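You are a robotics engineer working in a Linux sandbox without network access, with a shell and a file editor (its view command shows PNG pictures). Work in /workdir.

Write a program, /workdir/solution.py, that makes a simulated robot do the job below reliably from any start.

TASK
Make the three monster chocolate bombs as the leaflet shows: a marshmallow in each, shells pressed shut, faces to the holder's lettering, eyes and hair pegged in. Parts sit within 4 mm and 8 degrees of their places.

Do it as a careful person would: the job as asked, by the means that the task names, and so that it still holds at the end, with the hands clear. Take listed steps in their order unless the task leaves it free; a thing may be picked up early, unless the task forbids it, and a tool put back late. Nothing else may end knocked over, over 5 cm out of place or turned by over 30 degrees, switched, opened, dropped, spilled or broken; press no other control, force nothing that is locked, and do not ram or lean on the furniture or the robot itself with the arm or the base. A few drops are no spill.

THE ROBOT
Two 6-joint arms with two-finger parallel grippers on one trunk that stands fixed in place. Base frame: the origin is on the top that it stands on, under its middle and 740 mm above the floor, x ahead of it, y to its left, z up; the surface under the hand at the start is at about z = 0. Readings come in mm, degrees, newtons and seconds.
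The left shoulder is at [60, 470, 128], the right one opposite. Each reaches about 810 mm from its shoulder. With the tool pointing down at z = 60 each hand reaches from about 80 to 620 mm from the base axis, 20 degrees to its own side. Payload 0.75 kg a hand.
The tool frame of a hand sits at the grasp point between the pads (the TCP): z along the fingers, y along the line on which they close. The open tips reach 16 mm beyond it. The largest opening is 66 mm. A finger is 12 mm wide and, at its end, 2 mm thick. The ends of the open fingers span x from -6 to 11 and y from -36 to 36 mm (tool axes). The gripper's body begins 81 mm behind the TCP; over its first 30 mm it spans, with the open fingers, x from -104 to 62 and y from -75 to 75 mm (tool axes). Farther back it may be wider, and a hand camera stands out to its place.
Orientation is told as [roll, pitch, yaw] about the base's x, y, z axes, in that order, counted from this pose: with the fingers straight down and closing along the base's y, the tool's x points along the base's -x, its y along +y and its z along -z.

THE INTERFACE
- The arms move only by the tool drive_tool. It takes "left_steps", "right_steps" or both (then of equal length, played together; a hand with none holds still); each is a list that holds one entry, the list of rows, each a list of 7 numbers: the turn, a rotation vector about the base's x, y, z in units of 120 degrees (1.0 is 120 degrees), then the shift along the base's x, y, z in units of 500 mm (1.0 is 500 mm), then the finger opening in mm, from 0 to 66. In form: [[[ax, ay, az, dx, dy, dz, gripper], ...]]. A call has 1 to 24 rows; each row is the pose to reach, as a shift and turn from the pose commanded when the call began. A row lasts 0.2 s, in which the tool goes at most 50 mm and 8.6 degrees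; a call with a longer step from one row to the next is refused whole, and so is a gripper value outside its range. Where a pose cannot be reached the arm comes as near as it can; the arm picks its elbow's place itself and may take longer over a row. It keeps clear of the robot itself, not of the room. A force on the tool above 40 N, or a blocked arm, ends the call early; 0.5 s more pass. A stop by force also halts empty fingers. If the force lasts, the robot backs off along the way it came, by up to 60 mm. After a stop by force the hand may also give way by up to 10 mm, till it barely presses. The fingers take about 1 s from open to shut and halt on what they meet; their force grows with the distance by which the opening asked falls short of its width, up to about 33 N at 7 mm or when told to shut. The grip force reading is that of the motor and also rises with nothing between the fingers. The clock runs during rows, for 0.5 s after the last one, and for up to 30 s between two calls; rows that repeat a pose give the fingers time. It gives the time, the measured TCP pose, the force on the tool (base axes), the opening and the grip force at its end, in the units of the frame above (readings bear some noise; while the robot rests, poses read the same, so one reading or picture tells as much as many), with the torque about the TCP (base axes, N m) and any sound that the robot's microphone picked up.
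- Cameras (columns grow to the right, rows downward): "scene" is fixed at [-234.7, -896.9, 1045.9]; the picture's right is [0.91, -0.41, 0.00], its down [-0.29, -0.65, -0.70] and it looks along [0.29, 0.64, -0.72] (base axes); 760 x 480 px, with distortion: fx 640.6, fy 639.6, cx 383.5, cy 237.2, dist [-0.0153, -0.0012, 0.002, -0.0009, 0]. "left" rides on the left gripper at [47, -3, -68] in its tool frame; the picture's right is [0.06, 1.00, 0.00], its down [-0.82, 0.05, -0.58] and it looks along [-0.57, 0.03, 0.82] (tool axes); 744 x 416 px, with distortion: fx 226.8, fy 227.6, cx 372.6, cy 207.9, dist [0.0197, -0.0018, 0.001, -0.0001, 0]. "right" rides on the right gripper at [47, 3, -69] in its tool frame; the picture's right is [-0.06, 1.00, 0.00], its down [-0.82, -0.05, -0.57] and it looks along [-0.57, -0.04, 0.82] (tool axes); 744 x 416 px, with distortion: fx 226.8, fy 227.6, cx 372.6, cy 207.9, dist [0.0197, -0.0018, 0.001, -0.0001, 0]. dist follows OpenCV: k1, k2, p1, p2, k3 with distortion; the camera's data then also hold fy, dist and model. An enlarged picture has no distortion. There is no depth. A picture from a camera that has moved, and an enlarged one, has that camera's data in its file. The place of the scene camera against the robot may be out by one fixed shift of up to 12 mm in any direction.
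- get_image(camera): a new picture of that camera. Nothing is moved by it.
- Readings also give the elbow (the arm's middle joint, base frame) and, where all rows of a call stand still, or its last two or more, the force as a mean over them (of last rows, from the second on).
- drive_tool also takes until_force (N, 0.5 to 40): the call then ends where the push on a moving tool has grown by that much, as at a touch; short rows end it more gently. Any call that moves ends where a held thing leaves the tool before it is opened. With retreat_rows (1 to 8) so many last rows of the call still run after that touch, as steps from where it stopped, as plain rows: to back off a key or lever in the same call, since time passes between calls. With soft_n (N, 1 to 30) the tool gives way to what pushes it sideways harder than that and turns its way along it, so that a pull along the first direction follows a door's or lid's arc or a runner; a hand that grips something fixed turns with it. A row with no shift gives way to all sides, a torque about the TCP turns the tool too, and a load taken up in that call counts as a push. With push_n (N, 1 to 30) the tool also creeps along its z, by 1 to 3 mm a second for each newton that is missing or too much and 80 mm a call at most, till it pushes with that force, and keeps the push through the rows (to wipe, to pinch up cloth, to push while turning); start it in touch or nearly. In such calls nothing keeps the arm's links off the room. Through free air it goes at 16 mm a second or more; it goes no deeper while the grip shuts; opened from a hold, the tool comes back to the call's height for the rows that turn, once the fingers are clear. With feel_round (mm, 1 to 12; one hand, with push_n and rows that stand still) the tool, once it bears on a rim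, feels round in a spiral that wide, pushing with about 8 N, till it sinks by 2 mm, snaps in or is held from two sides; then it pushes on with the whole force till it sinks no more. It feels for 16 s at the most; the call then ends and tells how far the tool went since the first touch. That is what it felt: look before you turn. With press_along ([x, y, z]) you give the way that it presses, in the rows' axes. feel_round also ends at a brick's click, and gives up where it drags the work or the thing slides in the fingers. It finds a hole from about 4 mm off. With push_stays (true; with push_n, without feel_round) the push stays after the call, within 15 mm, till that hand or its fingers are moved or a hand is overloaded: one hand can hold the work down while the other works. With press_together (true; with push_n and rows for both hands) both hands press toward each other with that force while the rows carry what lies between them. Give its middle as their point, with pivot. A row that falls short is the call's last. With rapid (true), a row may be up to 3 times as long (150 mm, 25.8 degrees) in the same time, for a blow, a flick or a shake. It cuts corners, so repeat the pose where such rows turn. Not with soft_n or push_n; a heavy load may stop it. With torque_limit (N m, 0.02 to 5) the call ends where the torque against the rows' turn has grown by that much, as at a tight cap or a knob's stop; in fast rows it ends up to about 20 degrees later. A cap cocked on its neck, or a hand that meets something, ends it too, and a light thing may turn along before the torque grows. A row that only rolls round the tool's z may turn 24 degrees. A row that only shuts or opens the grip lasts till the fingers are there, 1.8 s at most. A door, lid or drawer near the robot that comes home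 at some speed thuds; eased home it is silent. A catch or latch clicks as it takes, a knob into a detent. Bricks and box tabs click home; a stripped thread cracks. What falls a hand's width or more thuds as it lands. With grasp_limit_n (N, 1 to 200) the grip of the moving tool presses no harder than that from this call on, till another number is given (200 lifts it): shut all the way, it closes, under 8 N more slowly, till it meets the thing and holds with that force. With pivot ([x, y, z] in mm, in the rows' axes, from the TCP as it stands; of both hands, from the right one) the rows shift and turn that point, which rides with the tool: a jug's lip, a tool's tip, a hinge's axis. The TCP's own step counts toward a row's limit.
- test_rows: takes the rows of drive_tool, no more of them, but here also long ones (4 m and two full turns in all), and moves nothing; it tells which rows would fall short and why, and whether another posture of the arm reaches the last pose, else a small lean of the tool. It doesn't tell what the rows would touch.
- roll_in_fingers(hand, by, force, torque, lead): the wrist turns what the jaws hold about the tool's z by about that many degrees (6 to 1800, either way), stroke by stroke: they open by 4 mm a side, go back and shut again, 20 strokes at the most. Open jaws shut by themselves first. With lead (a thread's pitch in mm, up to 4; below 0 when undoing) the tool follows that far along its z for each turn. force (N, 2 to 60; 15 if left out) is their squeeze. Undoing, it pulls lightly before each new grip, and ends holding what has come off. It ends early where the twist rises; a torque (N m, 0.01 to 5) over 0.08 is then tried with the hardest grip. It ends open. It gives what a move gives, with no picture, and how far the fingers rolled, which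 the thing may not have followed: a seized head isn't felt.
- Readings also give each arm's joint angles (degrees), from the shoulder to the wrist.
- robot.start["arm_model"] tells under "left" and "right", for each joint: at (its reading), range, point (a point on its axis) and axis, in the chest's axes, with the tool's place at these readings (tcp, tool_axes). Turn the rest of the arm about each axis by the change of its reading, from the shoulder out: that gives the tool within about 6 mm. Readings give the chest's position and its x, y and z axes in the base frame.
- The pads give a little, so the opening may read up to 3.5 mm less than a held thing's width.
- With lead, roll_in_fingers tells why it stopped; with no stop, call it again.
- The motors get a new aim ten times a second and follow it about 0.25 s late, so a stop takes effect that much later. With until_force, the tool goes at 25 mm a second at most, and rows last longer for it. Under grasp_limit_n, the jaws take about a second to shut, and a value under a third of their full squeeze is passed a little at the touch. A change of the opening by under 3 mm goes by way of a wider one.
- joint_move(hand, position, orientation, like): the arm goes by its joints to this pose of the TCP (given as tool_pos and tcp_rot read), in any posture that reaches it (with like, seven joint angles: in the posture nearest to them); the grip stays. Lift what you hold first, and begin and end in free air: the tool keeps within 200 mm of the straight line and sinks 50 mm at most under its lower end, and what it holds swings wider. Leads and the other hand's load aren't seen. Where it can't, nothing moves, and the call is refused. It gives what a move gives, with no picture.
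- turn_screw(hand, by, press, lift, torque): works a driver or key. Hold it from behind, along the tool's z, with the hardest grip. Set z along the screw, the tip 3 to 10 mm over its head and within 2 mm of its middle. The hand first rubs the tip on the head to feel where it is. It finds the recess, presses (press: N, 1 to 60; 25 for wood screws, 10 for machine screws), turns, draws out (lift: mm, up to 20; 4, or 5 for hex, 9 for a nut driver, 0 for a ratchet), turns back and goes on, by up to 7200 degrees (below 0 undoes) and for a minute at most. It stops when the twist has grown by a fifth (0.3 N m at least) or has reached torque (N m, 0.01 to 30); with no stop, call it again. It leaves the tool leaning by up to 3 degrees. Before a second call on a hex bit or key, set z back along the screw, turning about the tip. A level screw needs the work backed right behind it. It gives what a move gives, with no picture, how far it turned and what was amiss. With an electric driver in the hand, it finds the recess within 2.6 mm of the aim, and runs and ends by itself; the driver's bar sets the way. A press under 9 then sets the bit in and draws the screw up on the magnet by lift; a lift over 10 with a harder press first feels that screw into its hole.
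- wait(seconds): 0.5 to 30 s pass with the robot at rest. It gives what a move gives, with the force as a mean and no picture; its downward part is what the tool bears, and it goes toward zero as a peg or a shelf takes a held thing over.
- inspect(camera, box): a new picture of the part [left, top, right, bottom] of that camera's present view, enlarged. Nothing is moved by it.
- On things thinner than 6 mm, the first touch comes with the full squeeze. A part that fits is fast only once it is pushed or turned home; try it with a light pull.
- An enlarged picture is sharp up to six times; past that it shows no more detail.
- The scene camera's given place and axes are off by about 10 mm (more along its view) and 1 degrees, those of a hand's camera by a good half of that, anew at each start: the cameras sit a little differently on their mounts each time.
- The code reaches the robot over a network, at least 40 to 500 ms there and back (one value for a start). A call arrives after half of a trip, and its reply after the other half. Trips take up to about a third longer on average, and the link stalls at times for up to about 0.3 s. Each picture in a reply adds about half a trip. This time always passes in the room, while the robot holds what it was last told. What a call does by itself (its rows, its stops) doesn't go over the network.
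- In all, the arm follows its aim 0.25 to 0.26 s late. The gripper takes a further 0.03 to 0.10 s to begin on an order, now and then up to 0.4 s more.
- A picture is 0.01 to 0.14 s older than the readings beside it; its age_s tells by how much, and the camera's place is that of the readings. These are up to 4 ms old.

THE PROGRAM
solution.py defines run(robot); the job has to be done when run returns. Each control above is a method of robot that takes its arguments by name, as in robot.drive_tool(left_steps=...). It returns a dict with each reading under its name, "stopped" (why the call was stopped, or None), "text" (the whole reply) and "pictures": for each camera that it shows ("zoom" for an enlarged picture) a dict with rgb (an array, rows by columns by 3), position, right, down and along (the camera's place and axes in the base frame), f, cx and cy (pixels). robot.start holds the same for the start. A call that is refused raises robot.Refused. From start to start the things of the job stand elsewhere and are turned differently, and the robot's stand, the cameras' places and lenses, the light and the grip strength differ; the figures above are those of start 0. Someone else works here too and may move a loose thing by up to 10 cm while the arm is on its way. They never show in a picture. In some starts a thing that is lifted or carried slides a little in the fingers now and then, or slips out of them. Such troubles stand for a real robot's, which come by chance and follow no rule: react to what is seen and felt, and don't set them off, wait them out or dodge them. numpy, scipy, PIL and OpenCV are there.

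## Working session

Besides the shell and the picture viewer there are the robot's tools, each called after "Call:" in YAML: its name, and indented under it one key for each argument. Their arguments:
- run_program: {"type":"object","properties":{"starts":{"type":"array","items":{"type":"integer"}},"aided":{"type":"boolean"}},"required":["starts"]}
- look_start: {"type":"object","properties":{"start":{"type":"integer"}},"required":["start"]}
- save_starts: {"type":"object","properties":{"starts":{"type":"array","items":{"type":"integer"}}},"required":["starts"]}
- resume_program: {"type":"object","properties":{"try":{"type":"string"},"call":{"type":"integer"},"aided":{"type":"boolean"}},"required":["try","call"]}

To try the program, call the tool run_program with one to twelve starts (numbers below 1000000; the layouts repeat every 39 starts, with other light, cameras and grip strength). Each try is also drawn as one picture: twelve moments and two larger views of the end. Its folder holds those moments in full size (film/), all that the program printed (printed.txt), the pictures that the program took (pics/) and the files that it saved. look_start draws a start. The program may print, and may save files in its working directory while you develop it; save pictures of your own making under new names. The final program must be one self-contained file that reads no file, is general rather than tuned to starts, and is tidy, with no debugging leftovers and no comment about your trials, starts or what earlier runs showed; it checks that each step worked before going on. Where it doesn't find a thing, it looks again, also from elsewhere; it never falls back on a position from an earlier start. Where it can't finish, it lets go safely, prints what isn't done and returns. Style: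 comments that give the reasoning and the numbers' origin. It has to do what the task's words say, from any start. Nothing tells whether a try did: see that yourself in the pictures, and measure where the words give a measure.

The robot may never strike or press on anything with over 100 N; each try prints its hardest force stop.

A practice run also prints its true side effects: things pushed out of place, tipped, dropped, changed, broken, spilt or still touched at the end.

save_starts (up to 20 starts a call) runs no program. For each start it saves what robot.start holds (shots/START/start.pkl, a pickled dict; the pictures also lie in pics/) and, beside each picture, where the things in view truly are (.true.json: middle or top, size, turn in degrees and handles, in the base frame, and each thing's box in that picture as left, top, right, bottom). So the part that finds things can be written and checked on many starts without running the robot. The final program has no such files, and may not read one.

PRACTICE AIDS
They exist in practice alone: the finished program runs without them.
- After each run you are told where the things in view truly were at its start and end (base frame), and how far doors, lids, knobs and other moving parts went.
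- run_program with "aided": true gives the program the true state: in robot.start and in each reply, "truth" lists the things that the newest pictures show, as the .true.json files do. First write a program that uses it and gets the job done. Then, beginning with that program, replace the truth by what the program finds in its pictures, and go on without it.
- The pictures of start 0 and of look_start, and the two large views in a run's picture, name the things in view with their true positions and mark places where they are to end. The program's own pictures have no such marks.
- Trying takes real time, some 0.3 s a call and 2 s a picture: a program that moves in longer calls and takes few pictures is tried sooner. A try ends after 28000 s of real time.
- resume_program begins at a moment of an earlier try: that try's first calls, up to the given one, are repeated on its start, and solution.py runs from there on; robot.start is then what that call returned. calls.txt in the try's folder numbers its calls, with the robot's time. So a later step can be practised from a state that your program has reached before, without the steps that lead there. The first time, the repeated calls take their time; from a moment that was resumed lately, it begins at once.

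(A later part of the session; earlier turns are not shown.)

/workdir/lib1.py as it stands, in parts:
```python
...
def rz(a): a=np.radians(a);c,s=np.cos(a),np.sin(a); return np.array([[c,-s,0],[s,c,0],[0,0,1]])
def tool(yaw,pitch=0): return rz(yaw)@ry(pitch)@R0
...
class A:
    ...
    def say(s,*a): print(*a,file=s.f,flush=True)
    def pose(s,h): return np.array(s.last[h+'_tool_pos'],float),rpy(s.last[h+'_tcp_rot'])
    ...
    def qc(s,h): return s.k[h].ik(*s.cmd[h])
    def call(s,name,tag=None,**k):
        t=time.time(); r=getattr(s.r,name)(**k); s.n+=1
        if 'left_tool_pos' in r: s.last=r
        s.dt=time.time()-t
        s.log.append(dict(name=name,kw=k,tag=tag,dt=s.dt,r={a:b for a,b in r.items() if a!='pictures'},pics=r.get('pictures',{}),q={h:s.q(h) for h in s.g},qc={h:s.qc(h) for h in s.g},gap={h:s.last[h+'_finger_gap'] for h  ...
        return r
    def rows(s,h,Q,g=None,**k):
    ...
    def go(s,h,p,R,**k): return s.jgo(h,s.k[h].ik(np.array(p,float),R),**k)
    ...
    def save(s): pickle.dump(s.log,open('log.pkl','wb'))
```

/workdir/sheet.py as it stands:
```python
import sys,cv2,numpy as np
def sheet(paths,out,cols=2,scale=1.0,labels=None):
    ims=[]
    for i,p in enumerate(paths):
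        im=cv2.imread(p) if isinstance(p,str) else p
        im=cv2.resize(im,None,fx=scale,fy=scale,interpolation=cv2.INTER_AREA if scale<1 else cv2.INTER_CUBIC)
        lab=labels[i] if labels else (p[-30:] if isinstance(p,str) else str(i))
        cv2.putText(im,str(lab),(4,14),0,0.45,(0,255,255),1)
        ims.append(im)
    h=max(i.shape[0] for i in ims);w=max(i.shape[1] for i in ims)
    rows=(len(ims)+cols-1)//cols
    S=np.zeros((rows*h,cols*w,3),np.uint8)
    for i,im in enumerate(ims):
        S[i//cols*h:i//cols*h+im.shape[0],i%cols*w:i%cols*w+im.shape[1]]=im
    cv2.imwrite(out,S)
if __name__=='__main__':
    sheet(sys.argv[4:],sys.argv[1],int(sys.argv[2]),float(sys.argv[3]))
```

Call:
run_program:
  starts: [20]
  aided: true

```text
start 20: the program crashed; ended at 63 s after 48 calls; force stops 0; side effects: none; picture: runs/011_start20/film.png
truly, at the start (base frame, mm): case holder middle [290.0, 8.0, 26.0], turned -90.0 degrees; green bottom shell middle [408.0, 89.0, 24.0], turned -30.0 degrees; large marshmallow middle [227.0, -323.0, 22.0], turned -115.0 degrees; pegged candy eye middle [317.0, -438.0, 9.0], turned 19.0 degrees; pegged candy eye middle [146.0, -320.0, 21.0], turned -4.0 degrees; hair tuft middle [488.0, -327.0, 12.0], turned -46.0 degrees; orange bottom shell middle [421.0, -81.0, 24.0], turned -155.0 degrees; large marshmallow middle [201.0, -41.0, 22.0], turned 10.0 degrees; pegged candy eye middle [431.0, -286.0, 21.0], turned -96.0 degrees; pegged candy eye middle [389.0, -239.0, 21.0], turned 32.0 degrees; hair tuft middle [227.0, -362.0, 24.0], turned 14.0 degrees; purple bottom shell middle [123.0, 114.0, 18.0], turned -158.0 degrees; large marshmallow middle [394.0, -336.0, 22.0], turned -139.0 degrees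; pegged candy eye middle [180.0, -344.0, 21.0], turned 135.0 degrees; pegged candy eye middle [179.0, -167.0, 21.0], turned -39.0 degrees; hair tuft middle [155.0, -111.0, 24.0], turned 132.0 degrees
truly, at the end (base frame, mm): case holder middle [290.0, 8.0, 26.0], turned -90.0 degrees; green bottom shell middle [408.0, 89.0, 24.0], turned -30.0 degrees; large marshmallow middle [227.0, -323.0, 22.0], turned -115.0 degrees; pegged candy eye middle [317.0, -438.0, 9.0], turned 19.0 degrees; pegged candy eye middle [146.0, -320.0, 21.0], turned -4.0 degrees; hair tuft middle [488.0, -327.0, 12.0], turned -46.0 degrees; orange bottom shell middle [421.0, -81.0, 24.0], turned -155.0 degrees; large marshmallow middle [201.0, -41.0, 22.0], turned 10.0 degrees; pegged candy eye middle [431.0, -286.0, 21.0], turned -96.0 degrees; pegged candy eye middle [389.0, -239.0, 21.0], turned 32.0 degrees; hair tuft middle [227.0, -362.0, 24.0], turned 14.0 degrees; purple bottom shell middle [123.0, 114.0, 18.0], turned -158.0 degrees; large marshmallow middle [394.0, -336.0, 22.0], turned -139.0 degrees; pegged candy eye middle [180.0, -344.0, 21.0], turned 135.0 degrees; pegged candy eye middle [179.0, -167.0, 21.0], turned -39.0 degrees; hair tuft middle [155.0, -111.0, 24.0], turned 132.0 degrees
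Traceback (most recent call last):
  File "solution.py", line 86, in run
    a.go(h,[*best,150],tool(yaw),g=0); a.go(h,[*best,70],tool(yaw));
    ~~~~^^^^^^^^^^^^^^^^^^^^^^^^^^^^^
  File "solution.py", line 55, in go
    def go(s,h,p,R,**k): return s.jgo(h,s.k[h].ik(np.array(p,float),R),**k)
                                ~~~~~^^^^^^^^^^^^^^^^^^^^^^^^^^^^^^^^^^^^^^
  File "solution.py", line 52, in jgo
    Q=[q0+(q-q0)*i/n for i in range(n+1)]; P=[s.k[h].fk(x) for x in Q]
           ~^~~
TypeError: unsupported operand type(s) for -: 'NoneType' and 'float'
```

```bash
cd /workdir; cat runs/011_start20/notes.txt | cut -c1-150;  python sheet.py v/s1.png 2 1.1 runs/011_start20/pics/*_zoom.png
```

```text
still [300. -20. 150.] [296.8 -22.2 146.5] [-0.04 -0.45  1.43  0.62 -0.51  0.35] [-3.3, -6.6, -1.6] [-3.6, -6.3, -1.45]
still [300. -20. 150.] [296.9 -22.1 146.5] [-0.05 -0.41  1.37  0.62 -0.48  0.35] [-4.0, -5.2, -2.2] [-3.05, -6.29, -1.52]
still [300. -20. 150.] [296.9 -22.1 146.6] [-0.05 -0.5   1.5   0.62 -0.62  0.35] [-4.0, -5.4, -1.7] [-3.5, -5.91, -1.63]
still [300. -20. 150.] [297.  -22.  146.6] [-0.05 -0.47  1.44  0.62 -0.6   0.34] [-3.5, -4.9, -0.9] [-3.12, -5.67, -1.6]
still [300. -20. 150.] [297.1 -22.  146.6] [-0.06 -0.45  1.42  0.62 -0.59  0.33] [-2.0, -5.2, -1.3] [-2.97, -5.32, -0.99]
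still [300. -20. 150.] [297.1 -21.9 146.7] [-0.02 -0.43  1.36  0.52 -0.55  0.38] [-3.1, -5.1, -1.2] [-2.94, -5.46, -1.39]
still [300. -20. 150.] [297.2 -21.9 146.7] [-0.03 -0.42  1.34  0.52 -0.54  0.37] [-2.1, -4.7, -1.0] [-3.08, -5.14, -1.15]
still [300. -20. 150.] [297.2 -21.8 146.7] [-0.02 -0.39  1.3   0.52 -0.53  0.37] [-3.4, -4.7, -1.7] [-2.99, -4.64, -1.05]
still [300. -20. 150.] [297.3 -21.8 146.8] [-0.03 -0.38  1.26  0.52 -0.5   0.36] [-2.1, -4.6, -1.6] [-2.85, -4.57, -0.84]
still [300. -20. 150.] [297.3 -21.7 146.8] [-0.02 -0.36  1.23  0.52 -0.49  0.37] [-1.9, -4.8, -1.4] [-2.78, -4.55, -0.84]
creep1 [298.19 -18.65 153.18] [297.3 -21.5 148.7] [-0.2  -0.05  0.95  0.34 -0.12  0.2 ] [-4.5, -7.0, -1.8] None
creep1 [296.36 -17.33 156.36] [296.3 -20.9 148.9] [-0.4   0.13  1.21  0.56 -0.27 -0.2 ] [-2.5, -6.0, -2.9] None
creep1 [294.52 -16.04 159.54] [294.7 -20.1 150. ] [-0.46  0.2   1.48  0.57 -0.43 -0.36] [-1.0, -1.8, -1.3] None
creep1 [292.66 -14.78 162.73] [293.2 -17.4 151.7] [-0.38  0.45  1.34  0.48 -0.64 -0.38] [0.1, 1.0, -0.1] None
creep1 [290.78 -13.54 165.93] [291.4 -16.6 155.5] [-0.41  0.6   0.97  0.5  -0.13 -0.5 ] [-0.9, -3.5, -2.4] None
creep1 [288.89 -12.34 169.13] [290.  -15.4 155.9] [-0.39  0.8   1.15  0.31 -0.32 -0.57] [0.6, 2.1, 0.0] None
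creep1 [286.98 -11.16 172.33] [288.3 -14.  157.7] [-0.48  0.92  1.23  0.53 -0.42 -0.76] [0.5, -1.0, -2.8] None
creep1 [285.06 -10.01 175.54] [286.8 -13.  161.6] [-0.46  1.09  0.8   0.34  0.03 -0.72] [0.6, -1.5, -1.8] None
creep1 [283.12  -8.89 178.75] [285.  -11.4 163.1] [-0.53  1.22  0.9   0.54 -0.15 -0.27] [1.1, 3.2, -0.8] None
creep1 [281.16  -7.8  181.96] [283.1  -9.9 166.6] [-0.43  1.02  1.19  0.33 -0.53 -0.38] [1.6, 3.1, -0.9] None
creep1 [279.19  -6.73 185.18] [280.9  -9.1 168. ] [-0.5   1.22  1.2   0.55 -0.37 -0.54] [-0.4, 0.2, -2.9] None
creep1 [277.21  -5.7  188.4 ] [278.9  -7.3 173.6] [-0.49  1.01  1.11  0.63 -0.49 -0.51] [2.5, 4.0, -0.7] None
creep1 [275.21  -4.7  191.63] [276.6  -7.1 175.1] [-0.43  1.08  1.3   0.44 -0.37 -0.44] [0.4, -0.7, -2.5] None
creep1 [273.2   -3.72 194.86] [275.   -4.8 179.7] [-0.39  0.96  1.26  0.41 -0.72 -0.5 ] [2.6, 4.1, 0.0] None
creep1 [271.17  -2.78 198.09] [271.5  -4.7 180.4] [-0.3   1.04  1.59  0.44 -0.56 -0.48] [0.3, 2.0, -1.5] None
creep1 [269.13  -1.86 201.32] [270.3  -3.9 185. ] [-0.38  1.08  1.26  0.43 -0.29 -0.44] [0.6, -0.6, -2.4] None
creep5 [298.19 -18.65 153.18] [297.2 -21.9 147.8] [-0.28 -0.25  1.45  0.53 -0.53  0.01] [-2.9, -4.3, -2.1] [-2.56, -4.71, -1.4]
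creep5 [296.36 -17.33 156.36] [296.4 -20.9 149. ] [-0.45 -0.04  1.48  0.65 -0.57 -0.25] [-0.5, -1.4, -1.6] [-1.62, -3.3, -1.29]
creep5 [294.52 -16.04 159.54] [294.1 -18.7 149.2] [-0.36  0.18  1.68  0.66 -0.9  -0.27] [1.4, 3.2, 1.1] [1.51, 1.95, -0.16]
creep5 [292.66 -14.78 162.73] [292.8 -18.8 151.3] [-0.41  0.27  1.73  0.49 -0.65 -0.31] [-0.3, -2.9, -2.2] [-1.18, -3.16, -2.33]
creep5 [290.78 -13.54 165.93] [291.9 -15.6 153.9] [-0.41  0.52  1.41  0.48 -0.89 -0.41] [3.5, 4.6, 0.7] [2.02, 3.08, 0.28]
creep5 [288.89 -12.34 169.13] [289.6 -15.6 156.1] [-0.4   0.62  1.44  0.41 -0.51 -0.59] [-1.1, -2.8, -1.8] [-0.64, -1.98, -2.43]
creep5 [286.98 -11.16 172.33] [288.  -12.4 159.4] [-0.44  0.7   1.28  0.7  -0.87 -0.53] [2.8, 3.5, -0.4] [2.22, 3.69, -0.34]
creep5 [285.06 -10.01 175.54] [286.1 -13.5 160.2] [-0.45  0.87  1.44  0.44 -0.4  -0.62] [0.7, -1.0, -2.5] [-0.02, -0.5, -2.25]
creep5 [283.12  -8.89 178.75] [285.3 -11.3 164. ] [-0.54  0.75  1.53  0.52 -0.89 -0.72] [2.6, 6.2, 0.0] [2.6, 4.37, -0.31]
creep5 [281.16  -7.8  181.96] [282.4 -11.4 165.7] [-0.44  0.86  1.63  0.35 -0.5  -0.69] [-0.2, -0.6, -2.2] [0.14, -0.36, -2.65]
creep5 [279.19  -6.73 185.18] [280.1  -9.6 168.2] [-0.41  0.91  1.67  0.44 -0.64 -0.25] [1.5, 1.7, -2.1] [0.66, 0.55, -2.22]
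creep5 [277.21  -5.7  188.4 ] [278.2  -7.4 173.7] [-0.43  1.08  0.97  0.63 -0.23 -0.24] [-0.7, -0.7, -2.0] [0.05, -0.66, -2.17]
[400, 20]
```

View /workdir/v/s1.png

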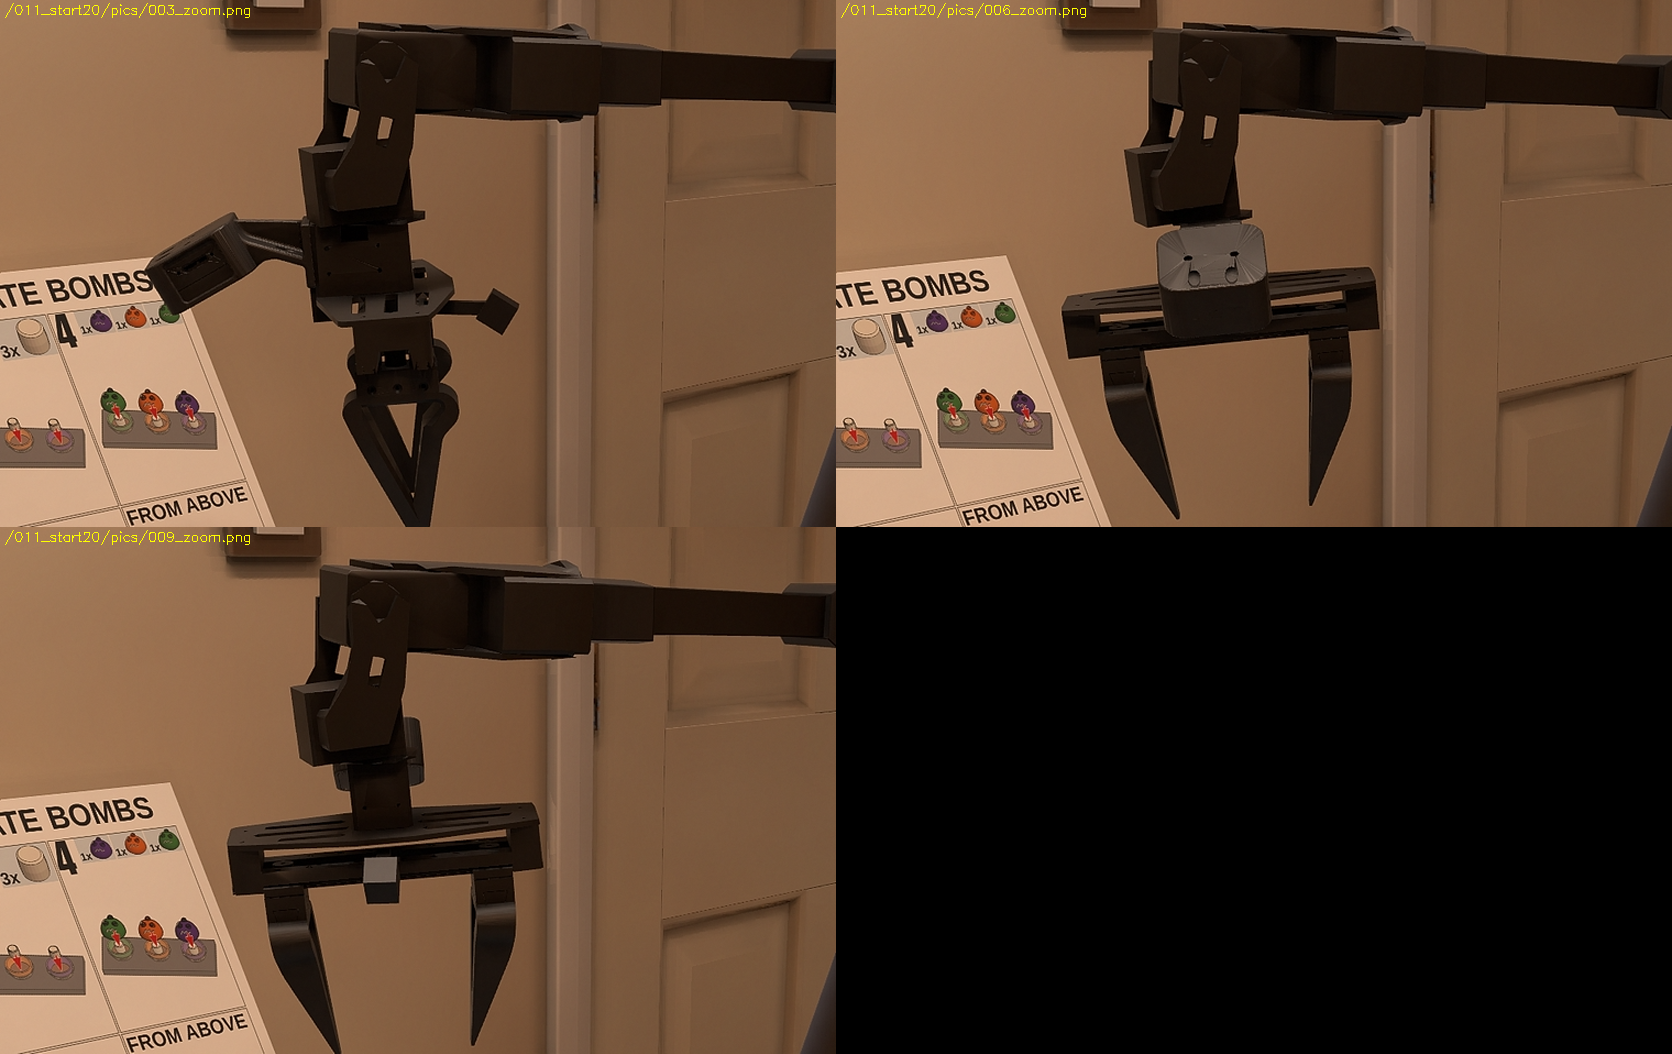

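```bash
cd /workdir; cat > body.py <<'EOF'
def run(robot):
    a=A(robot); h='right'
    a.go('left',[260,400,230],tool(0))
    def rep(tag): a.say(tag,a.cmd[h][0],a.pose(h)[0],np.delete(a.last[h+'_joint angles'],2)-a.qc(h),a.last.get(h+'_mean force'),a.last[h+'_ft_torque'])
    P=np.array([60,-50,130.]);R=tool(90)
    a.go(h,P,R) if 0 else None
    P=np.array([300,-130,130.]);R=tool(55); a.go(h,P,R,hold=3)
    for name,d in (('tan',rz(55)@[0,.5,0]),('rad',rz(55)@[.5,0,0]),('up',[0,0,-1.])):
        for i in range(18): P=P+d; a.go(h,P,R,hold=3,tag=name); rep(name)
    for i in range(8):
        a.go(h,P+[0,0,25],R); a.go(h,P,R,hold=3,tag='rep'); rep('rep')
    q0=a.qc(h)
    for i in range(6):
        a.go(h,P+[0,0,25],R); q1=a.qc(h); a.rows(h,[q1+(q0-q1)*min(1,j/12) for j in range(1,16)],tag='slow'); rep('slow')
    h='left'
    a.go('right',[260,-400,230],tool(0))
    best=[400,20]; yaw=np.degrees(np.arctan2(best[1]-470,best[0]-60))
    a.go(h,[*best,120],tool(yaw),g=0); a.go(h,[*best,70],tool(yaw)); 
    for z in [60,50,42,36,30,24,18,12,6,0,-6,-12,-6,0,6,12,18,24,30,36,42,50,60,70]:
        a.go(h,[*best,z],tool(yaw),hold=2,tag='press'); rep('press')
    def sh(r): a.say(r['clock'],r['left_tool_pos'],r['left_tcp_rot'],r['left_contact_force'],r.get('left_mean force'),r['stopped'],[l for l in r['text'].split('\n') if not l.startswith(('left_','right','chest','clock'))])
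    for f in (2,5,10):
        sh(a.call('drive_tool',left_steps=[[[0,0,0,0,0,-i*.012,0] for i in range(1,12)]],until_force=f))
        sh(a.call('drive_tool',left_steps=[[[0,0,0,0,0,0,0]]*3],push_n=f))
        sh(a.call('drive_tool',left_steps=[[[0,0,0,0,0,0,0]]*20],push_n=f))
        sh(a.call('drive_tool',left_steps=[[[0,0,0,0,0,.08,0]]]))
    a.save()
EOF
cat lib1.py body.py > solution.py
```

```text
(no output)
```

Call:
run_program:
  starts: [20]

```text
start 20: the program ran to its end; ended at 188 s after 123 calls; force stops 1, the hardest at 41 N; side effects: none; picture: runs/012_start20/film.png
truly, at the start (base frame, mm): case holder middle [290.0, 8.0, 26.0], turned -90.0 degrees; green bottom shell middle [408.0, 89.0, 24.0], turned -30.0 degrees; large marshmallow middle [227.0, -323.0, 22.0], turned -115.0 degrees; pegged candy eye middle [317.0, -438.0, 9.0], turned 19.0 degrees; pegged candy eye middle [146.0, -320.0, 21.0], turned -4.0 degrees; hair tuft middle [488.0, -327.0, 12.0], turned -46.0 degrees; orange bottom shell middle [421.0, -81.0, 24.0], turned -155.0 degrees; large marshmallow middle [201.0, -41.0, 22.0], turned 10.0 degrees; pegged candy eye middle [431.0, -286.0, 21.0], turned -96.0 degrees; pegged candy eye middle [389.0, -239.0, 21.0], turned 32.0 degrees; hair tuft middle [227.0, -362.0, 24.0], turned 14.0 degrees; purple bottom shell middle [123.0, 114.0, 18.0], turned -158.0 degrees; large marshmallow middle [394.0, -336.0, 22.0], turned -139.0 degrees; pegged candy eye middle [180.0, -344.0, 21.0], turned 135.0 degrees; pegged candy eye middle [179.0, -167.0, 21.0], turned -39.0 degrees; hair tuft middle [155.0, -111.0, 24.0], turned 132.0 degrees
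truly, at the end (base frame, mm): case holder middle [290.0, 8.0, 26.0], turned -90.0 degrees; green bottom shell middle [408.0, 88.0, 24.0], turned -30.0 degrees; large marshmallow middle [227.0, -323.0, 22.0], turned -115.0 degrees; pegged candy eye middle [317.0, -438.0, 9.0], turned 19.0 degrees; pegged candy eye middle [146.0, -320.0, 21.0], turned -5.0 degrees; hair tuft middle [488.0, -327.0, 12.0], turned -46.0 degrees; orange bottom shell middle [421.0, -82.0, 24.0], turned -155.0 degrees; large marshmallow middle [201.0, -41.0, 22.0], turned 10.0 degrees; pegged candy eye middle [431.0, -287.0, 21.0], turned -96.0 degrees; pegged candy eye middle [389.0, -240.0, 21.0], turned 32.0 degrees; hair tuft middle [227.0, -362.0, 24.0], turned 13.0 degrees; purple bottom shell middle [124.0, 114.0, 18.0], turned -159.0 degrees; large marshmallow middle [394.0, -337.0, 22.0], turned -139.0 degrees; pegged candy eye middle [180.0, -344.0, 21.0], turned 135.0 degrees; pegged candy eye middle [180.0, -168.0, 21.0], turned -39.0 degrees; hair tuft middle [155.0, -111.0, 24.0], turned 132.0 degrees
```

```bash
cd /workdir; cat runs/012_start20/notes.txt | cut -c1-330 | sed 's/  */ /g'
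```

```text
tan [ 299.59 -129.71 130. ] [ 299.5 -132.1 131.3] [-0.55 -0.54 0.52 0.8 -0.17 -0.35] [-0.63, -0.97, 0.49] [0.04, -0.03, -0.05]
tan [ 299.18 -129.43 130. ] [ 299.4 -132.1 131.1] [-0.62 -0.54 0.62 0.8 -0.17 -0.42] [0.05, -0.31, 1.2] [-0.04, -0.04, -0.02]
tan [ 298.77 -129.14 130. ] [ 298.7 -131.8 130.9] [-0.59 -0.54 0.62 0.8 -0.17 -0.49] [-0.25, -0.78, 1.41] [-0.04, 0.02, -0.02]
tan [ 298.36 -128.85 130. ] [ 298.6 -131.8 130.7] [-0.66 -0.54 0.62 0.9 -0.17 -0.56] [0.0, -0.71, 1.38] [-0.05, 0.03, -0.02]
tan [ 297.95 -128.57 130. ] [ 297.8 -131.4 130.6] [-0.63 -0.44 0.62 0.9 -0.17 -0.63] [0.16, -0.64, 1.01] [0.0, -0.05, -0.01]
tan [ 297.54 -128.28 130. ] [ 297.7 -131.4 130.4] [-0.7 -0.44 0.62 0.9 -0.17 -0.7 ] [-0.28, -0.71, 1.01] [0.03, -0.01, -0.04]
tan [ 297.13 -127.99 130. ] [ 297.6 -131.4 130.2] [-0.76 -0.44 0.62 0.9 -0.18 -0.76] [-0.16, -0.69, 0.71] [-0.02, 0.01, 0.02]
tan [ 296.72 -127.71 130. ] [ 296.8 -130.8 129.9] [-0.63 -0.44 0.62 0.9 -0.18 -0.83] [0.76, -0.05, 1.2] [-0.04, 0.02, 0.08]
tan [ 296.31 -127.42 130. ] [ 296.7 -130.8 129.7] [-0.7 -0.45 0.72 0.9 -0.18 -0.9 ] [0.28, -0.13, 1.12] [-0.05, -0.03, 0.02]
tan [ 295.9 -127.13 130. ] [ 296. -129.9 129.8] [-0.57 -0.45 0.72 0.7 -0.28 -0.87] [1.04, 0.33, 0.82] [-0.04, 0.08, 0.03]
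tan [ 295.49 -126.85 130. ] [ 295.5 -129.6 129.6] [-0.54 -0.45 0.72 0.7 -0.28 -0.84] [0.99, 0.6, 0.89] [-0.05, 0.05, 0.04]
tan [ 295.09 -126.56 130. ] [ 295.2 -129.6 129.5] [-0.61 -0.45 0.72 0.7 -0.28 -0.91] [0.78, 0.67, 1.13] [0.01, 0.05, 0.05]
tan [ 294.68 -126.27 130. ] [ 295. -129.7 129.4] [-0.68 -0.45 0.73 0.7 -0.28 -0.98] [-0.66, -1.51, -0.29] [0.04, 0.02, 0.08]
tan [ 294.27 -125.98 130. ] [ 294.2 -129. 129.3] [-0.55 -0.45 0.73 0.7 -0.28 -0.85] [-0.54, -1.8, -0.03] [0.06, 0.0, 0.09]
tan [ 293.86 -125.7 130. ] [ 293.5 -128.4 129.2] [-0.51 -0.35 0.73 0.7 -0.28 -0.81] [-0.91, -1.4, -0.36] [0.05, 0.0, 0.06]
tan [ 293.45 -125.41 130. ] [ 293.4 -128.3 129.2] [-0.58 -0.35 0.73 0.7 -0.28 -0.78] [-0.43, -1.43, 0.05] [0.04, 0.0, 0.08]
tan [ 293.04 -125.12 130. ] [ 292.5 -127.8 129.3] [-0.45 -0.35 0.73 0.7 -0.28 -0.75] [-0.54, -1.54, -0.16] [0.04, -0.01, 0.04]
tan [ 292.63 -124.84 130. ] [ 292.4 -127.8 129.2] [-0.52 -0.36 0.74 0.7 -0.28 -0.82] [-0.39, -1.53, -0.22] [0.06, 0.04, 0.07]
rad [ 292.91 -124.43 130. ] [ 292.4 -127.7 129.2] [-0.52 -0.45 0.87 0.7 -0.32 -0.82] [-0.51, -1.05, -0.08] [0.04, 0.04, 0.08]
rad [ 293.2 -124.02 130. ] [ 292.4 -127.7 129.2] [-0.52 -0.54 0.9 0.7 -0.26 -0.82] [-1.61, -2.94, -0.52] [0.05, -0.02, 0.09]
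rad [ 293.49 -123.61 130. ] [ 292.4 -127.6 129.2] [-0.52 -0.63 1.03 0.7 -0.3 -0.82] [-1.46, -2.44, -0.26] [0.07, -0.01, 0.01]
rad [ 293.77 -123.2 130. ] [ 292.3 -127.6 128.6] [-0.52 -0.62 1.16 0.7 -0.34 -0.82] [-2.21, -3.73, -0.81] [0.01, 0.01, 0.08]
rad [ 294.06 -122.79 130. ] [ 292.3 -127.4 128.6] [-0.52 -0.62 1.3 0.7 -0.38 -0.82] [-1.88, -3.24, -0.78] [0.01, 0.0, 0.04]
rad [ 294.35 -122.38 130. ] [ 292.9 -126.6 127.9] [-0.51 -0.61 1.23 0.7 -0.42 -0.81] [-2.6, -4.38, -1.19] [0.09, 0.02, 0.02]
rad [ 294.64 -121.97 130. ] [ 292.9 -126.5 128. ] [-0.51 -0.7 1.36 0.7 -0.36 -0.81] [-2.08, -3.46, -0.84] [0.05, -0.01, 0.07]
rad [ 294.92 -121.56 130. ] [ 293.4 -126.1 128.4] [-0.51 -0.59 1.2 0.7 -0.3 -0.81] [-2.58, -4.2, -0.94] [0.08, -0.03, 0.06]
rad [ 295.21 -121.15 130. ] [ 293.3 -125.8 127.7] [-0.51 -0.58 1.33 0.7 -0.35 -0.81] [-2.35, -4.29, -0.96] [0.04, 0.03, 0.05]
rad [ 295.5 -120.74 130. ] [ 293.4 -125.6 127.8] [-0.51 -0.68 1.36 0.7 -0.39 -0.81] [-2.42, -4.1, -1.03] [0.02, 0.0, 0.07]
rad [ 295.78 -120.33 130. ] [ 293.8 -125.2 127.3] [-0.41 -0.57 1.4 0.7 -0.43 -0.71] [-2.62, -4.3, -0.9] [0.01, 0.03, 0.05]
rad [ 296.07 -119.92 130. ] [ 294. -124.8 127.6] [-0.41 -0.66 1.43 0.7 -0.47 -0.71] [-2.37, -4.46, -1.19] [0.04, -0.01, 0.03]
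rad [ 296.36 -119.51 130. ] [ 294.2 -124.4 127.9] [-0.41 -0.65 1.47 0.7 -0.41 -0.71] [-2.44, -4.62, -1.16] [0.08, -0.03, 0.05]
rad [ 296.64 -119.1 130. ] [ 294.5 -123.9 128.1] [-0.4 -0.65 1.4 0.7 -0.35 -0.7 ] [-2.99, -4.23, -1.22] [0.05, 0.01, 0.08]
rad [ 296.93 -118.69 130. ] [ 294.5 -123.6 128.1] [-0.4 -0.74 1.44 0.7 -0.4 -0.7 ] [-2.32, -4.05, -0.84] [0.06, -0.03, 0.04]
rad [ 297.22 -118.28 130. ] [ 294.9 -123.2 127.4] [-0.4 -0.63 1.47 0.7 -0.44 -0.7 ] [-2.72, -4.1, -0.69] [0.05, -0.01, 0.02]
rad [ 297.5 -117.88 130. ] [ 295.2 -122.7 127.6] [-0.4 -0.62 1.51 0.7 -0.48 -0.7 ] [-2.68, -4.22, -1.14] [0.02, -0.05, 0.05]
rad [ 297.79 -117.47 130. ] [ 295.8 -121.9 127.9] [-0.4 -0.62 1.34 0.7 -0.42 -0.7 ] [-2.95, -4.35, -1.28] [0.07, -0.02, 0.04]
up [ 297.79 -117.47 129. ] [ 295.8 -121.7 128. ] [-0.4 -0.56 1.11 0.7 -0.25 -0.7 ] [-1.76, -2.7, -0.34] [-0.03, 0.06, 0.01]
up [ 297.79 -117.47 128. ] [ 296.2 -121.1 127.8] [-0.4 -0.61 0.99 0.7 -0.27 -0.7 ] [-1.17, -2.29, 0.48] [-0.03, 0.03, 0.02]
up [ 297.79 -117.47 127. ] [ 296.5 -120.5 126.6] [-0.4 -0.56 0.86 0.7 -0.2 -0.7 ] [-1.11, -1.83, 0.22] [-0.03, 0.07, 0.04]
up [ 297.79 -117.47 126. ] [ 296.5 -120.4 126.5] [-0.4 -0.51 0.73 0.7 -0.12 -0.7 ] [-1.11, -1.55, 0.73] [-0.06, 0.02, 0.03]
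up [ 297.79 -117.47 125. ] [ 296.8 -119.9 126.3] [-0.4 -0.56 0.61 0.7 -0.15 -0.7 ] [-0.5, -1.13, 1.13] [-0.06, 0.06, 0.04]
up [ 297.79 -117.47 124. ] [ 297.3 -119. 126. ] [-0.4 -0.61 0.48 0.7 -0.18 -0.7 ] [0.35, -0.18, 1.5] [-0.02, 0.06, 0.04]
up [ 297.79 -117.47 123. ] [ 297.7 -118.8 124.6] [-0.4 -0.46 0.36 0.7 -0.2 -0.7 ] [0.27, 0.28, 1.29] [-0.04, 0.04, 0.01]
up [ 297.79 -117.47 122. ] [ 297.8 -118.3 124.1] [-0.4 -0.51 0.33 0.7 -0.23 -0.7 ] [0.57, 0.18, 1.92] [-0.06, 0.02, 0.04]
up [ 297.79 -117.47 121. ] [ 297.8 -118.3 123.6] [-0.4 -0.56 0.31 0.7 -0.15 -0.7 ] [0.43, 0.56, 1.83] [-0.04, 0.03, 0.0]
up [ 297.79 -117.47 120. ] [ 297.8 -118.4 123.1] [-0.4 -0.61 0.29 0.7 -0.08 -0.7 ] [0.01, 0.31, 1.83] [-0.03, 0.03, -0.02]
up [ 297.79 -117.47 119. ] [ 297.4 -119.3 120.4] [-0.4 -0.56 0.57 0.7 -0.2 -0.7 ] [0.88, 1.02, 1.57] [-0.02, 0.08, 0.02]
up [ 297.79 -117.47 118. ] [ 297.1 -119.6 119. ] [-0.4 -0.61 0.75 0.7 -0.33 -0.7 ] [0.25, 0.97, 1.54] [-0.04, 0.03, 0.01]
up [ 297.79 -117.47 117. ] [ 297.1 -119.6 118.5] [-0.4 -0.67 0.63 0.7 -0.26 -0.7 ] [0.68, 0.56, 1.53] [-0.01, 0.02, 0.05]
up [ 297.79 -117.47 116. ] [ 297.1 -119.4 118.2] [-0.4 -0.72 0.61 0.7 -0.18 -0.7 ] [0.65, 0.61, 1.33] [-0.04, 0.08, 0.06]
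up [ 297.79 -117.47 115. ] [ 297.2 -119.3 117.4] [-0.4 -0.68 0.59 0.7 -0.21 -0.6 ] [0.61, 0.24, 1.69] [-0.04, 0.03, 0.03]
up [ 297.79 -117.47 114. ] [ 297.3 -119.2 116.9] [-0.4 -0.73 0.57 0.7 -0.24 -0.6 ] [0.42, 0.75, 1.75] [-0.03, 0.0, 0.02]
up [ 297.79 -117.47 113. ] [ 297.4 -118.9 115.6] [-0.4 -0.69 0.55 0.7 -0.26 -0.6 ] [0.51, 0.34, 1.83] [-0.04, 0.06, 0.09]
up [ 297.79 -117.47 112. ] [ 297.2 -118.7 114. ] [-0.4 -0.64 0.53 0.7 -0.29 -0.6 ] [0.49, 0.48, 1.9] [-0.08, 0.01, 0.05]
rep [ 297.79 -117.47 112. ] [ 297.3 -119. 114.5] [-0.3 -0.64 0.53 0.7 -0.19 -0.6 ] [0.05, 0.58, 1.39] [-0.03, 0.01, 0.0]
rep [ 297.79 -117.47 112. ] [ 296.5 -119.8 113.4] [-0.3 -0.64 0.73 0.7 -0.19 -0.6 ] [1.04, 2.1, 1.43] [-0.06, 0.01, 0.01]
rep [ 297.79 -117.47 112. ] [ 296.5 -120.1 115.1] [-0.3 -0.84 0.73 0.7 -0.19 -0.6 ] [0.72, 1.02, 1.36] [-0.03, 0.04, 0.03]
rep [ 297.79 -117.47 112. ] [ 297.9 -118.1 115.8] [-0.3 -0.64 0.23 0.7 0.01 -0.6 ] [0.34, 0.52, 1.38] [-0.05, 0.03, 0.07]
rep [ 297.79 -117.47 112. ] [ 297.6 -117.9 115. ] [-0.3 -0.44 0.13 0.7 -0.09 -0.6 ] [0.32, 0.57, 1.87] [-0.03, 0.02, 0.06]
rep [ 297.79 -117.47 112. ] [ 297.6 -118.2 113.9] [-0.3 -0.44 0.33 0.7 -0.19 -0.6 ] [0.78, 0.9, 1.46] [-0.06, -0.01, 0.02]
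rep [ 297.79 -117.47 112. ] [ 296.8 -119.3 112.8] [-0.3 -0.64 0.73 0.7 -0.39 -0.6 ] [1.03, 1.59, 1.3] [-0.05, -0.01, 0.0]
rep [ 297.79 -117.47 112. ] [ 298. -118.8 114. ] [-0.4 -0.54 0.43 0.7 -0.29 -0.6 ] [0.27, 0.78, 1.87] [-0.04, 0.04, -0.05]
slow [ 297.79 -117.47 112. ] [ 297.6 -119.6 113.4] [-0.4 -0.54 0.63 0.7 -0.29 -0.6 ] [0.8, 0.75, 1.36] [-0.04, -0.02, -0.02]
slow [ 297.79 -117.47 112. ] [ 298. -118.7 115.2] [-0.4 -0.64 0.33 0.7 -0.09 -0.6 ] [0.37, 0.46, 1.84] [-0.05, 0.03, 0.06]
slow [ 297.79 -117.47 112. ] [ 298. -117.6 114.7] [-0.3 -0.44 0.23 0.7 -0.19 -0.6 ] [0.15, 0.24, 1.97] [-0.04, 0.04, 0.04]
slow [ 297.79 -117.47 112. ] [ 297.2 -118.6 114.3] [-0.3 -0.64 0.53 0.7 -0.29 -0.6 ] [0.28, 0.86, 1.63] [-0.04, 0.04, 0.0]
slow [ 297.79 -117.47 112. ] [ 296.9 -119.1 114.3] [-0.3 -0.64 0.53 0.7 -0.19 -0.6 ] [0.63, 0.98, 1.86] [-0.05, 0.06, -0.01]
slow [ 297.79 -117.47 112. ] [ 297.1 -118.9 113.8] [-0.3 -0.64 0.53 0.7 -0.29 -0.6 ] [0.52, 0.74, 1.4] [-0.03, 0.0, 0.01]
press [400. 20. 60.] [398.3 23.8 49.2] [-0.53 0.56 1.08 1.3 -0.24 -0.5 ] [6.63, -8.45, 0.53] [0.05, -0.01, 0.03]
press [400. 20. 50.] [398.4 23.2 43. ] [-0.53 0.18 0.99 1.3 -0.17 -0.5 ] [5.55, -7.04, 0.56] [0.09, 0.04, 0.03]
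press [400. 20. 42.] [398.8 22.9 38.3] [-0.53 -0.1 0.89 1.3 -0.08 -0.5 ] [3.83, -5.32, 0.75] [0.08, 0.04, 0.08]
press [400. 20. 36.] [398.7 22.6 34.5] [-0.53 -0.35 0.89 1.3 -0.15 -0.5 ] [3.19, -4.24, 0.89] [0.1, 0.0, 0.09]
press [400. 20. 30.] [398.4 23.5 28.8] [-0.53 -0.62 1.35 1.3 -0.33 -0.5 ] [2.77, -4.4, 0.72] [0.03, -0.02, 0.01]
press [400. 20. 24.] [398.5 23. 27.8] [-0.53 -0.91 1.05 1.3 0.16 -0.6 ] [2.61, -3.41, 8.49] [0.11, 0.1, 0.06]
press [400. 20. 18.] [398.4 23. 27.7] [-0.53 -1.53 0.99 1.3 0.64 -0.6 ] [0.44, -0.57, 12.99] [0.2, 0.14, 0.05]
press [400. 20. 12.] [398.4 23.1 27.7] [-0.53 -2.07 0.88 1.4 1.09 -0.6 ] [-1.65, 2.5, 16.32] [0.25, 0.16, 0.03]
press [400. 20. 6.] [398.4 22.9 27.7] [-0.53 -2.64 0.8 1.4 1.43 -0.6 ] [-3.9, 5.23, 20.47] [0.35, 0.23, 0.05]
press [400. 20. -0.] [398.4 22.9 27.6] [-0.53 -3.12 0.67 1.4 1.95 -0.6 ] [-5.24, 7.31, 25.87] [0.43, 0.35, 0.05]
press [400. 20. -6.] [398.5 22.7 27.6] [-0.53 -3.62 0.47 1.4 2.45 -0.6 ] [-7.07, 9.81, 31.02] [0.61, 0.45, 0.03]
stopped stopped in row 3 (left hand): the force on the tool passed its limit at 41 N (the readings are from after the stop); the commanded pose is now the measured one
press [400. 20. -12.] [397.8 21.4 27.8] [-0.43 -4.15 0.21 1.6 3.03 -1. ] [-7.17, 11.16, 36.5] [0.0, -0.02, -0.02]
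press [400. 20. -6.] [396.8 22.8 30.9] [-0.43 -3.72 -0.03 1.5 3.45 -0.9 ] [-4.46, 5.3, -1.39] [-0.07, -0.04, -0.02]
press [400. 20. -0.] [397.3 22.4 35.3] [-0.43 -3.32 -0.43 1.5 3.55 -0.9 ] [-2.78, 3.63, -1.12] [-0.05, -0.02, -0.06]
press [400. 20. 6.] [396.2 23.8 37.1] [-0.43 -2.94 -0.3 1.5 3.53 -0.9 ] [-2.42, 3.03, -2.33] [-0.02, -0.02, -0.04]
press [400. 20. 12.] [397.2 22.6 43.8] [-0.43 -2.67 -1.12 1.5 3.89 -0.9 ] [-2.51, 3.23, -2.04] [-0.07, -0.02, -0.05]
press [400. 20. 18.] [397.3 22.6 48.9] [-0.53 -2.33 -1.51 1.5 4.14 -0.9 ] [-2.31, 2.69, -1.98] [-0.1, -0.02, -0.03]
press [400. 20. 24.] [397.3 22.8 53. ] [-0.53 -2.01 -1.75 1.5 4.16 -0.9 ] [-0.77, 0.66, -2.15] [-0.08, 0.0, -0.05]
press [400. 20. 30.] [397.4 22.6 58.4] [-0.53 -1.72 -2.15 1.5 4.27 -0.9 ] [-1.62, 1.98, -2.45] [-0.12, -0.02, -0.02]
press [400. 20. 36.] [397.6 22.7 63.8] [-0.53 -1.55 -2.41 1.5 4.45 -0.9 ] [-0.92, 1.36, -2.61] [-0.09, -0.03, -0.04]
press [400. 20. 42.] [397.4 22.9 68.1] [-0.53 -1.3 -2.51 1.5 4.52 -0.9 ] [-0.42, 1.02, -2.41] [-0.12, -0.01, -0.07]
press [400. 20. 50.] [398.1 22.2 79. ] [-0.53 -1.02 -3.51 1.5 5.03 -0.9 ] [-1.6, 2.12, -2.36] [-0.08, -0.02, -0.09]
press [400. 20. 60.] [398.8 21. 92.4] [-0.53 -0.84 -4.62 1.5 5.46 -0.8 ] [-2.75, 3.44, -2.41] [-0.03, 0.05, -0.05]
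press [400. 20. 70.] [399.3 20.8 105.6] [-0.53 -0.65 -5.57 1.5 5.92 -0.7 ] [-3.19, 4.42, -2.35] [-0.09, -0.03, -0.07]
163.1 [398.6, 21.5, 98.3] [-1.5, 0.1, -53.2] [-2.4, 3.5, -2.3] None stopped in row 2 (left hand): the force on the tool changed by as much as was asked; the commanded pose now lies on the row's line, as far along as the tool got ["left joints allow a turn about the tool's z of: [170.0, -170.0]", 'stops so far: 1, the hardest at 
164.3 [400.2, 19.7, 97.5] [-1.5, -0.6, -53.1] [5.3, -6.8, 1.6] [0.3, -0.57, -0.76] None ["left joints allow a turn about the tool's z of: [170.0, -170.0]", 'stops so far: 1, the hardest at 41 N']
168.9 [401.1, 18.3, 64.3] [-1.5, -1.2, -53.0] [3.4, -4.1, 1.4] [4.73, -5.86, 1.32] None ["left joints allow a turn about the tool's z of: [170.0, -170.0]", 'stops so far: 1, the hardest at 41 N']
169.8 [401.2, 18.4, 103.8] [-1.5, -1.1, -53.1] [-5.3, 8.0, -1.0] None None ["left joints allow a turn about the tool's z of: [170.0, -170.0]", 'stops so far: 1, the hardest at 41 N']
171.1 [400.9, 19.2, 96.7] [-1.4, -0.7, -53.1] [-5.3, 6.6, -1.8] None stopped in row 3 (left hand): the force on the tool changed by as much as was asked; the commanded pose now lies on the row's line, as far along as the tool got ["left joints allow a turn about the tool's z of: [170.0, -170.0]", 'stops so far: 1, the hardest at
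172.3 [402.0, 16.9, 93.0] [-1.5, -1.4, -52.9] [3.7, -4.3, 2.2] [0.43, -0.34, 0.09] None ["left joints allow a turn about the tool's z of: [170.0, -170.0]", 'stops so far: 1, the hardest at 41 N']
176.9 [403.4, 14.9, 36.5] [-1.5, -2.0, -52.6] [0.1, -0.2, 1.3] [1.89, -2.34, 1.76] None ["left joints allow a turn about the tool's z of: [170.0, -170.0]", 'stops so far: 1, the hardest at 41 N']
177.8 [401.2, 18.7, 58.3] [-1.4, -0.1, -52.7] [-1.2, 2.9, -1.1] None None ["left joints allow a turn about the tool's z of: [170.0, -170.0]", 'stops so far: 1, the hardest at 41 N']
180.8 [403.5, 16.0, 29.7] [-1.2, -1.8, -52.5] [-4.2, 6.5, -0.2] None stopped in row 10 (left hand): the force on the tool changed by as much as was asked; the commanded pose now lies on the row's line, as far along as the tool got ["left joints allow a turn about the tool's z of: [170.0, -170.0]", 'stops so far: 1, the hardest a
182.0 [404.6, 14.3, 28.2] [-1.2, -2.3, -52.5] [-3.4, 4.2, 9.2] [-2.65, 3.45, 4.47] None ["left joints allow a turn about the tool's z of: [170.0, -170.0]", 'stops so far: 1, the hardest at 41 N']
186.7 [404.9, 13.9, 28.2] [-1.2, -2.5, -52.5] [-3.1, 4.1, 11.2] [-2.36, 3.51, 11.59] None ["left joints allow a turn about the tool's z of: [170.0, -170.0]", 'stops so far: 1, the hardest at 41 N']
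187.5 [403.0, 16.5, 43.6] [-1.2, -0.9, -52.6] [-2.0, 2.4, -2.2] None None ["left joints allow a turn about the tool's z of: [170.0, -170.0]", 'stops so far: 1, the hardest at 41 N']
```

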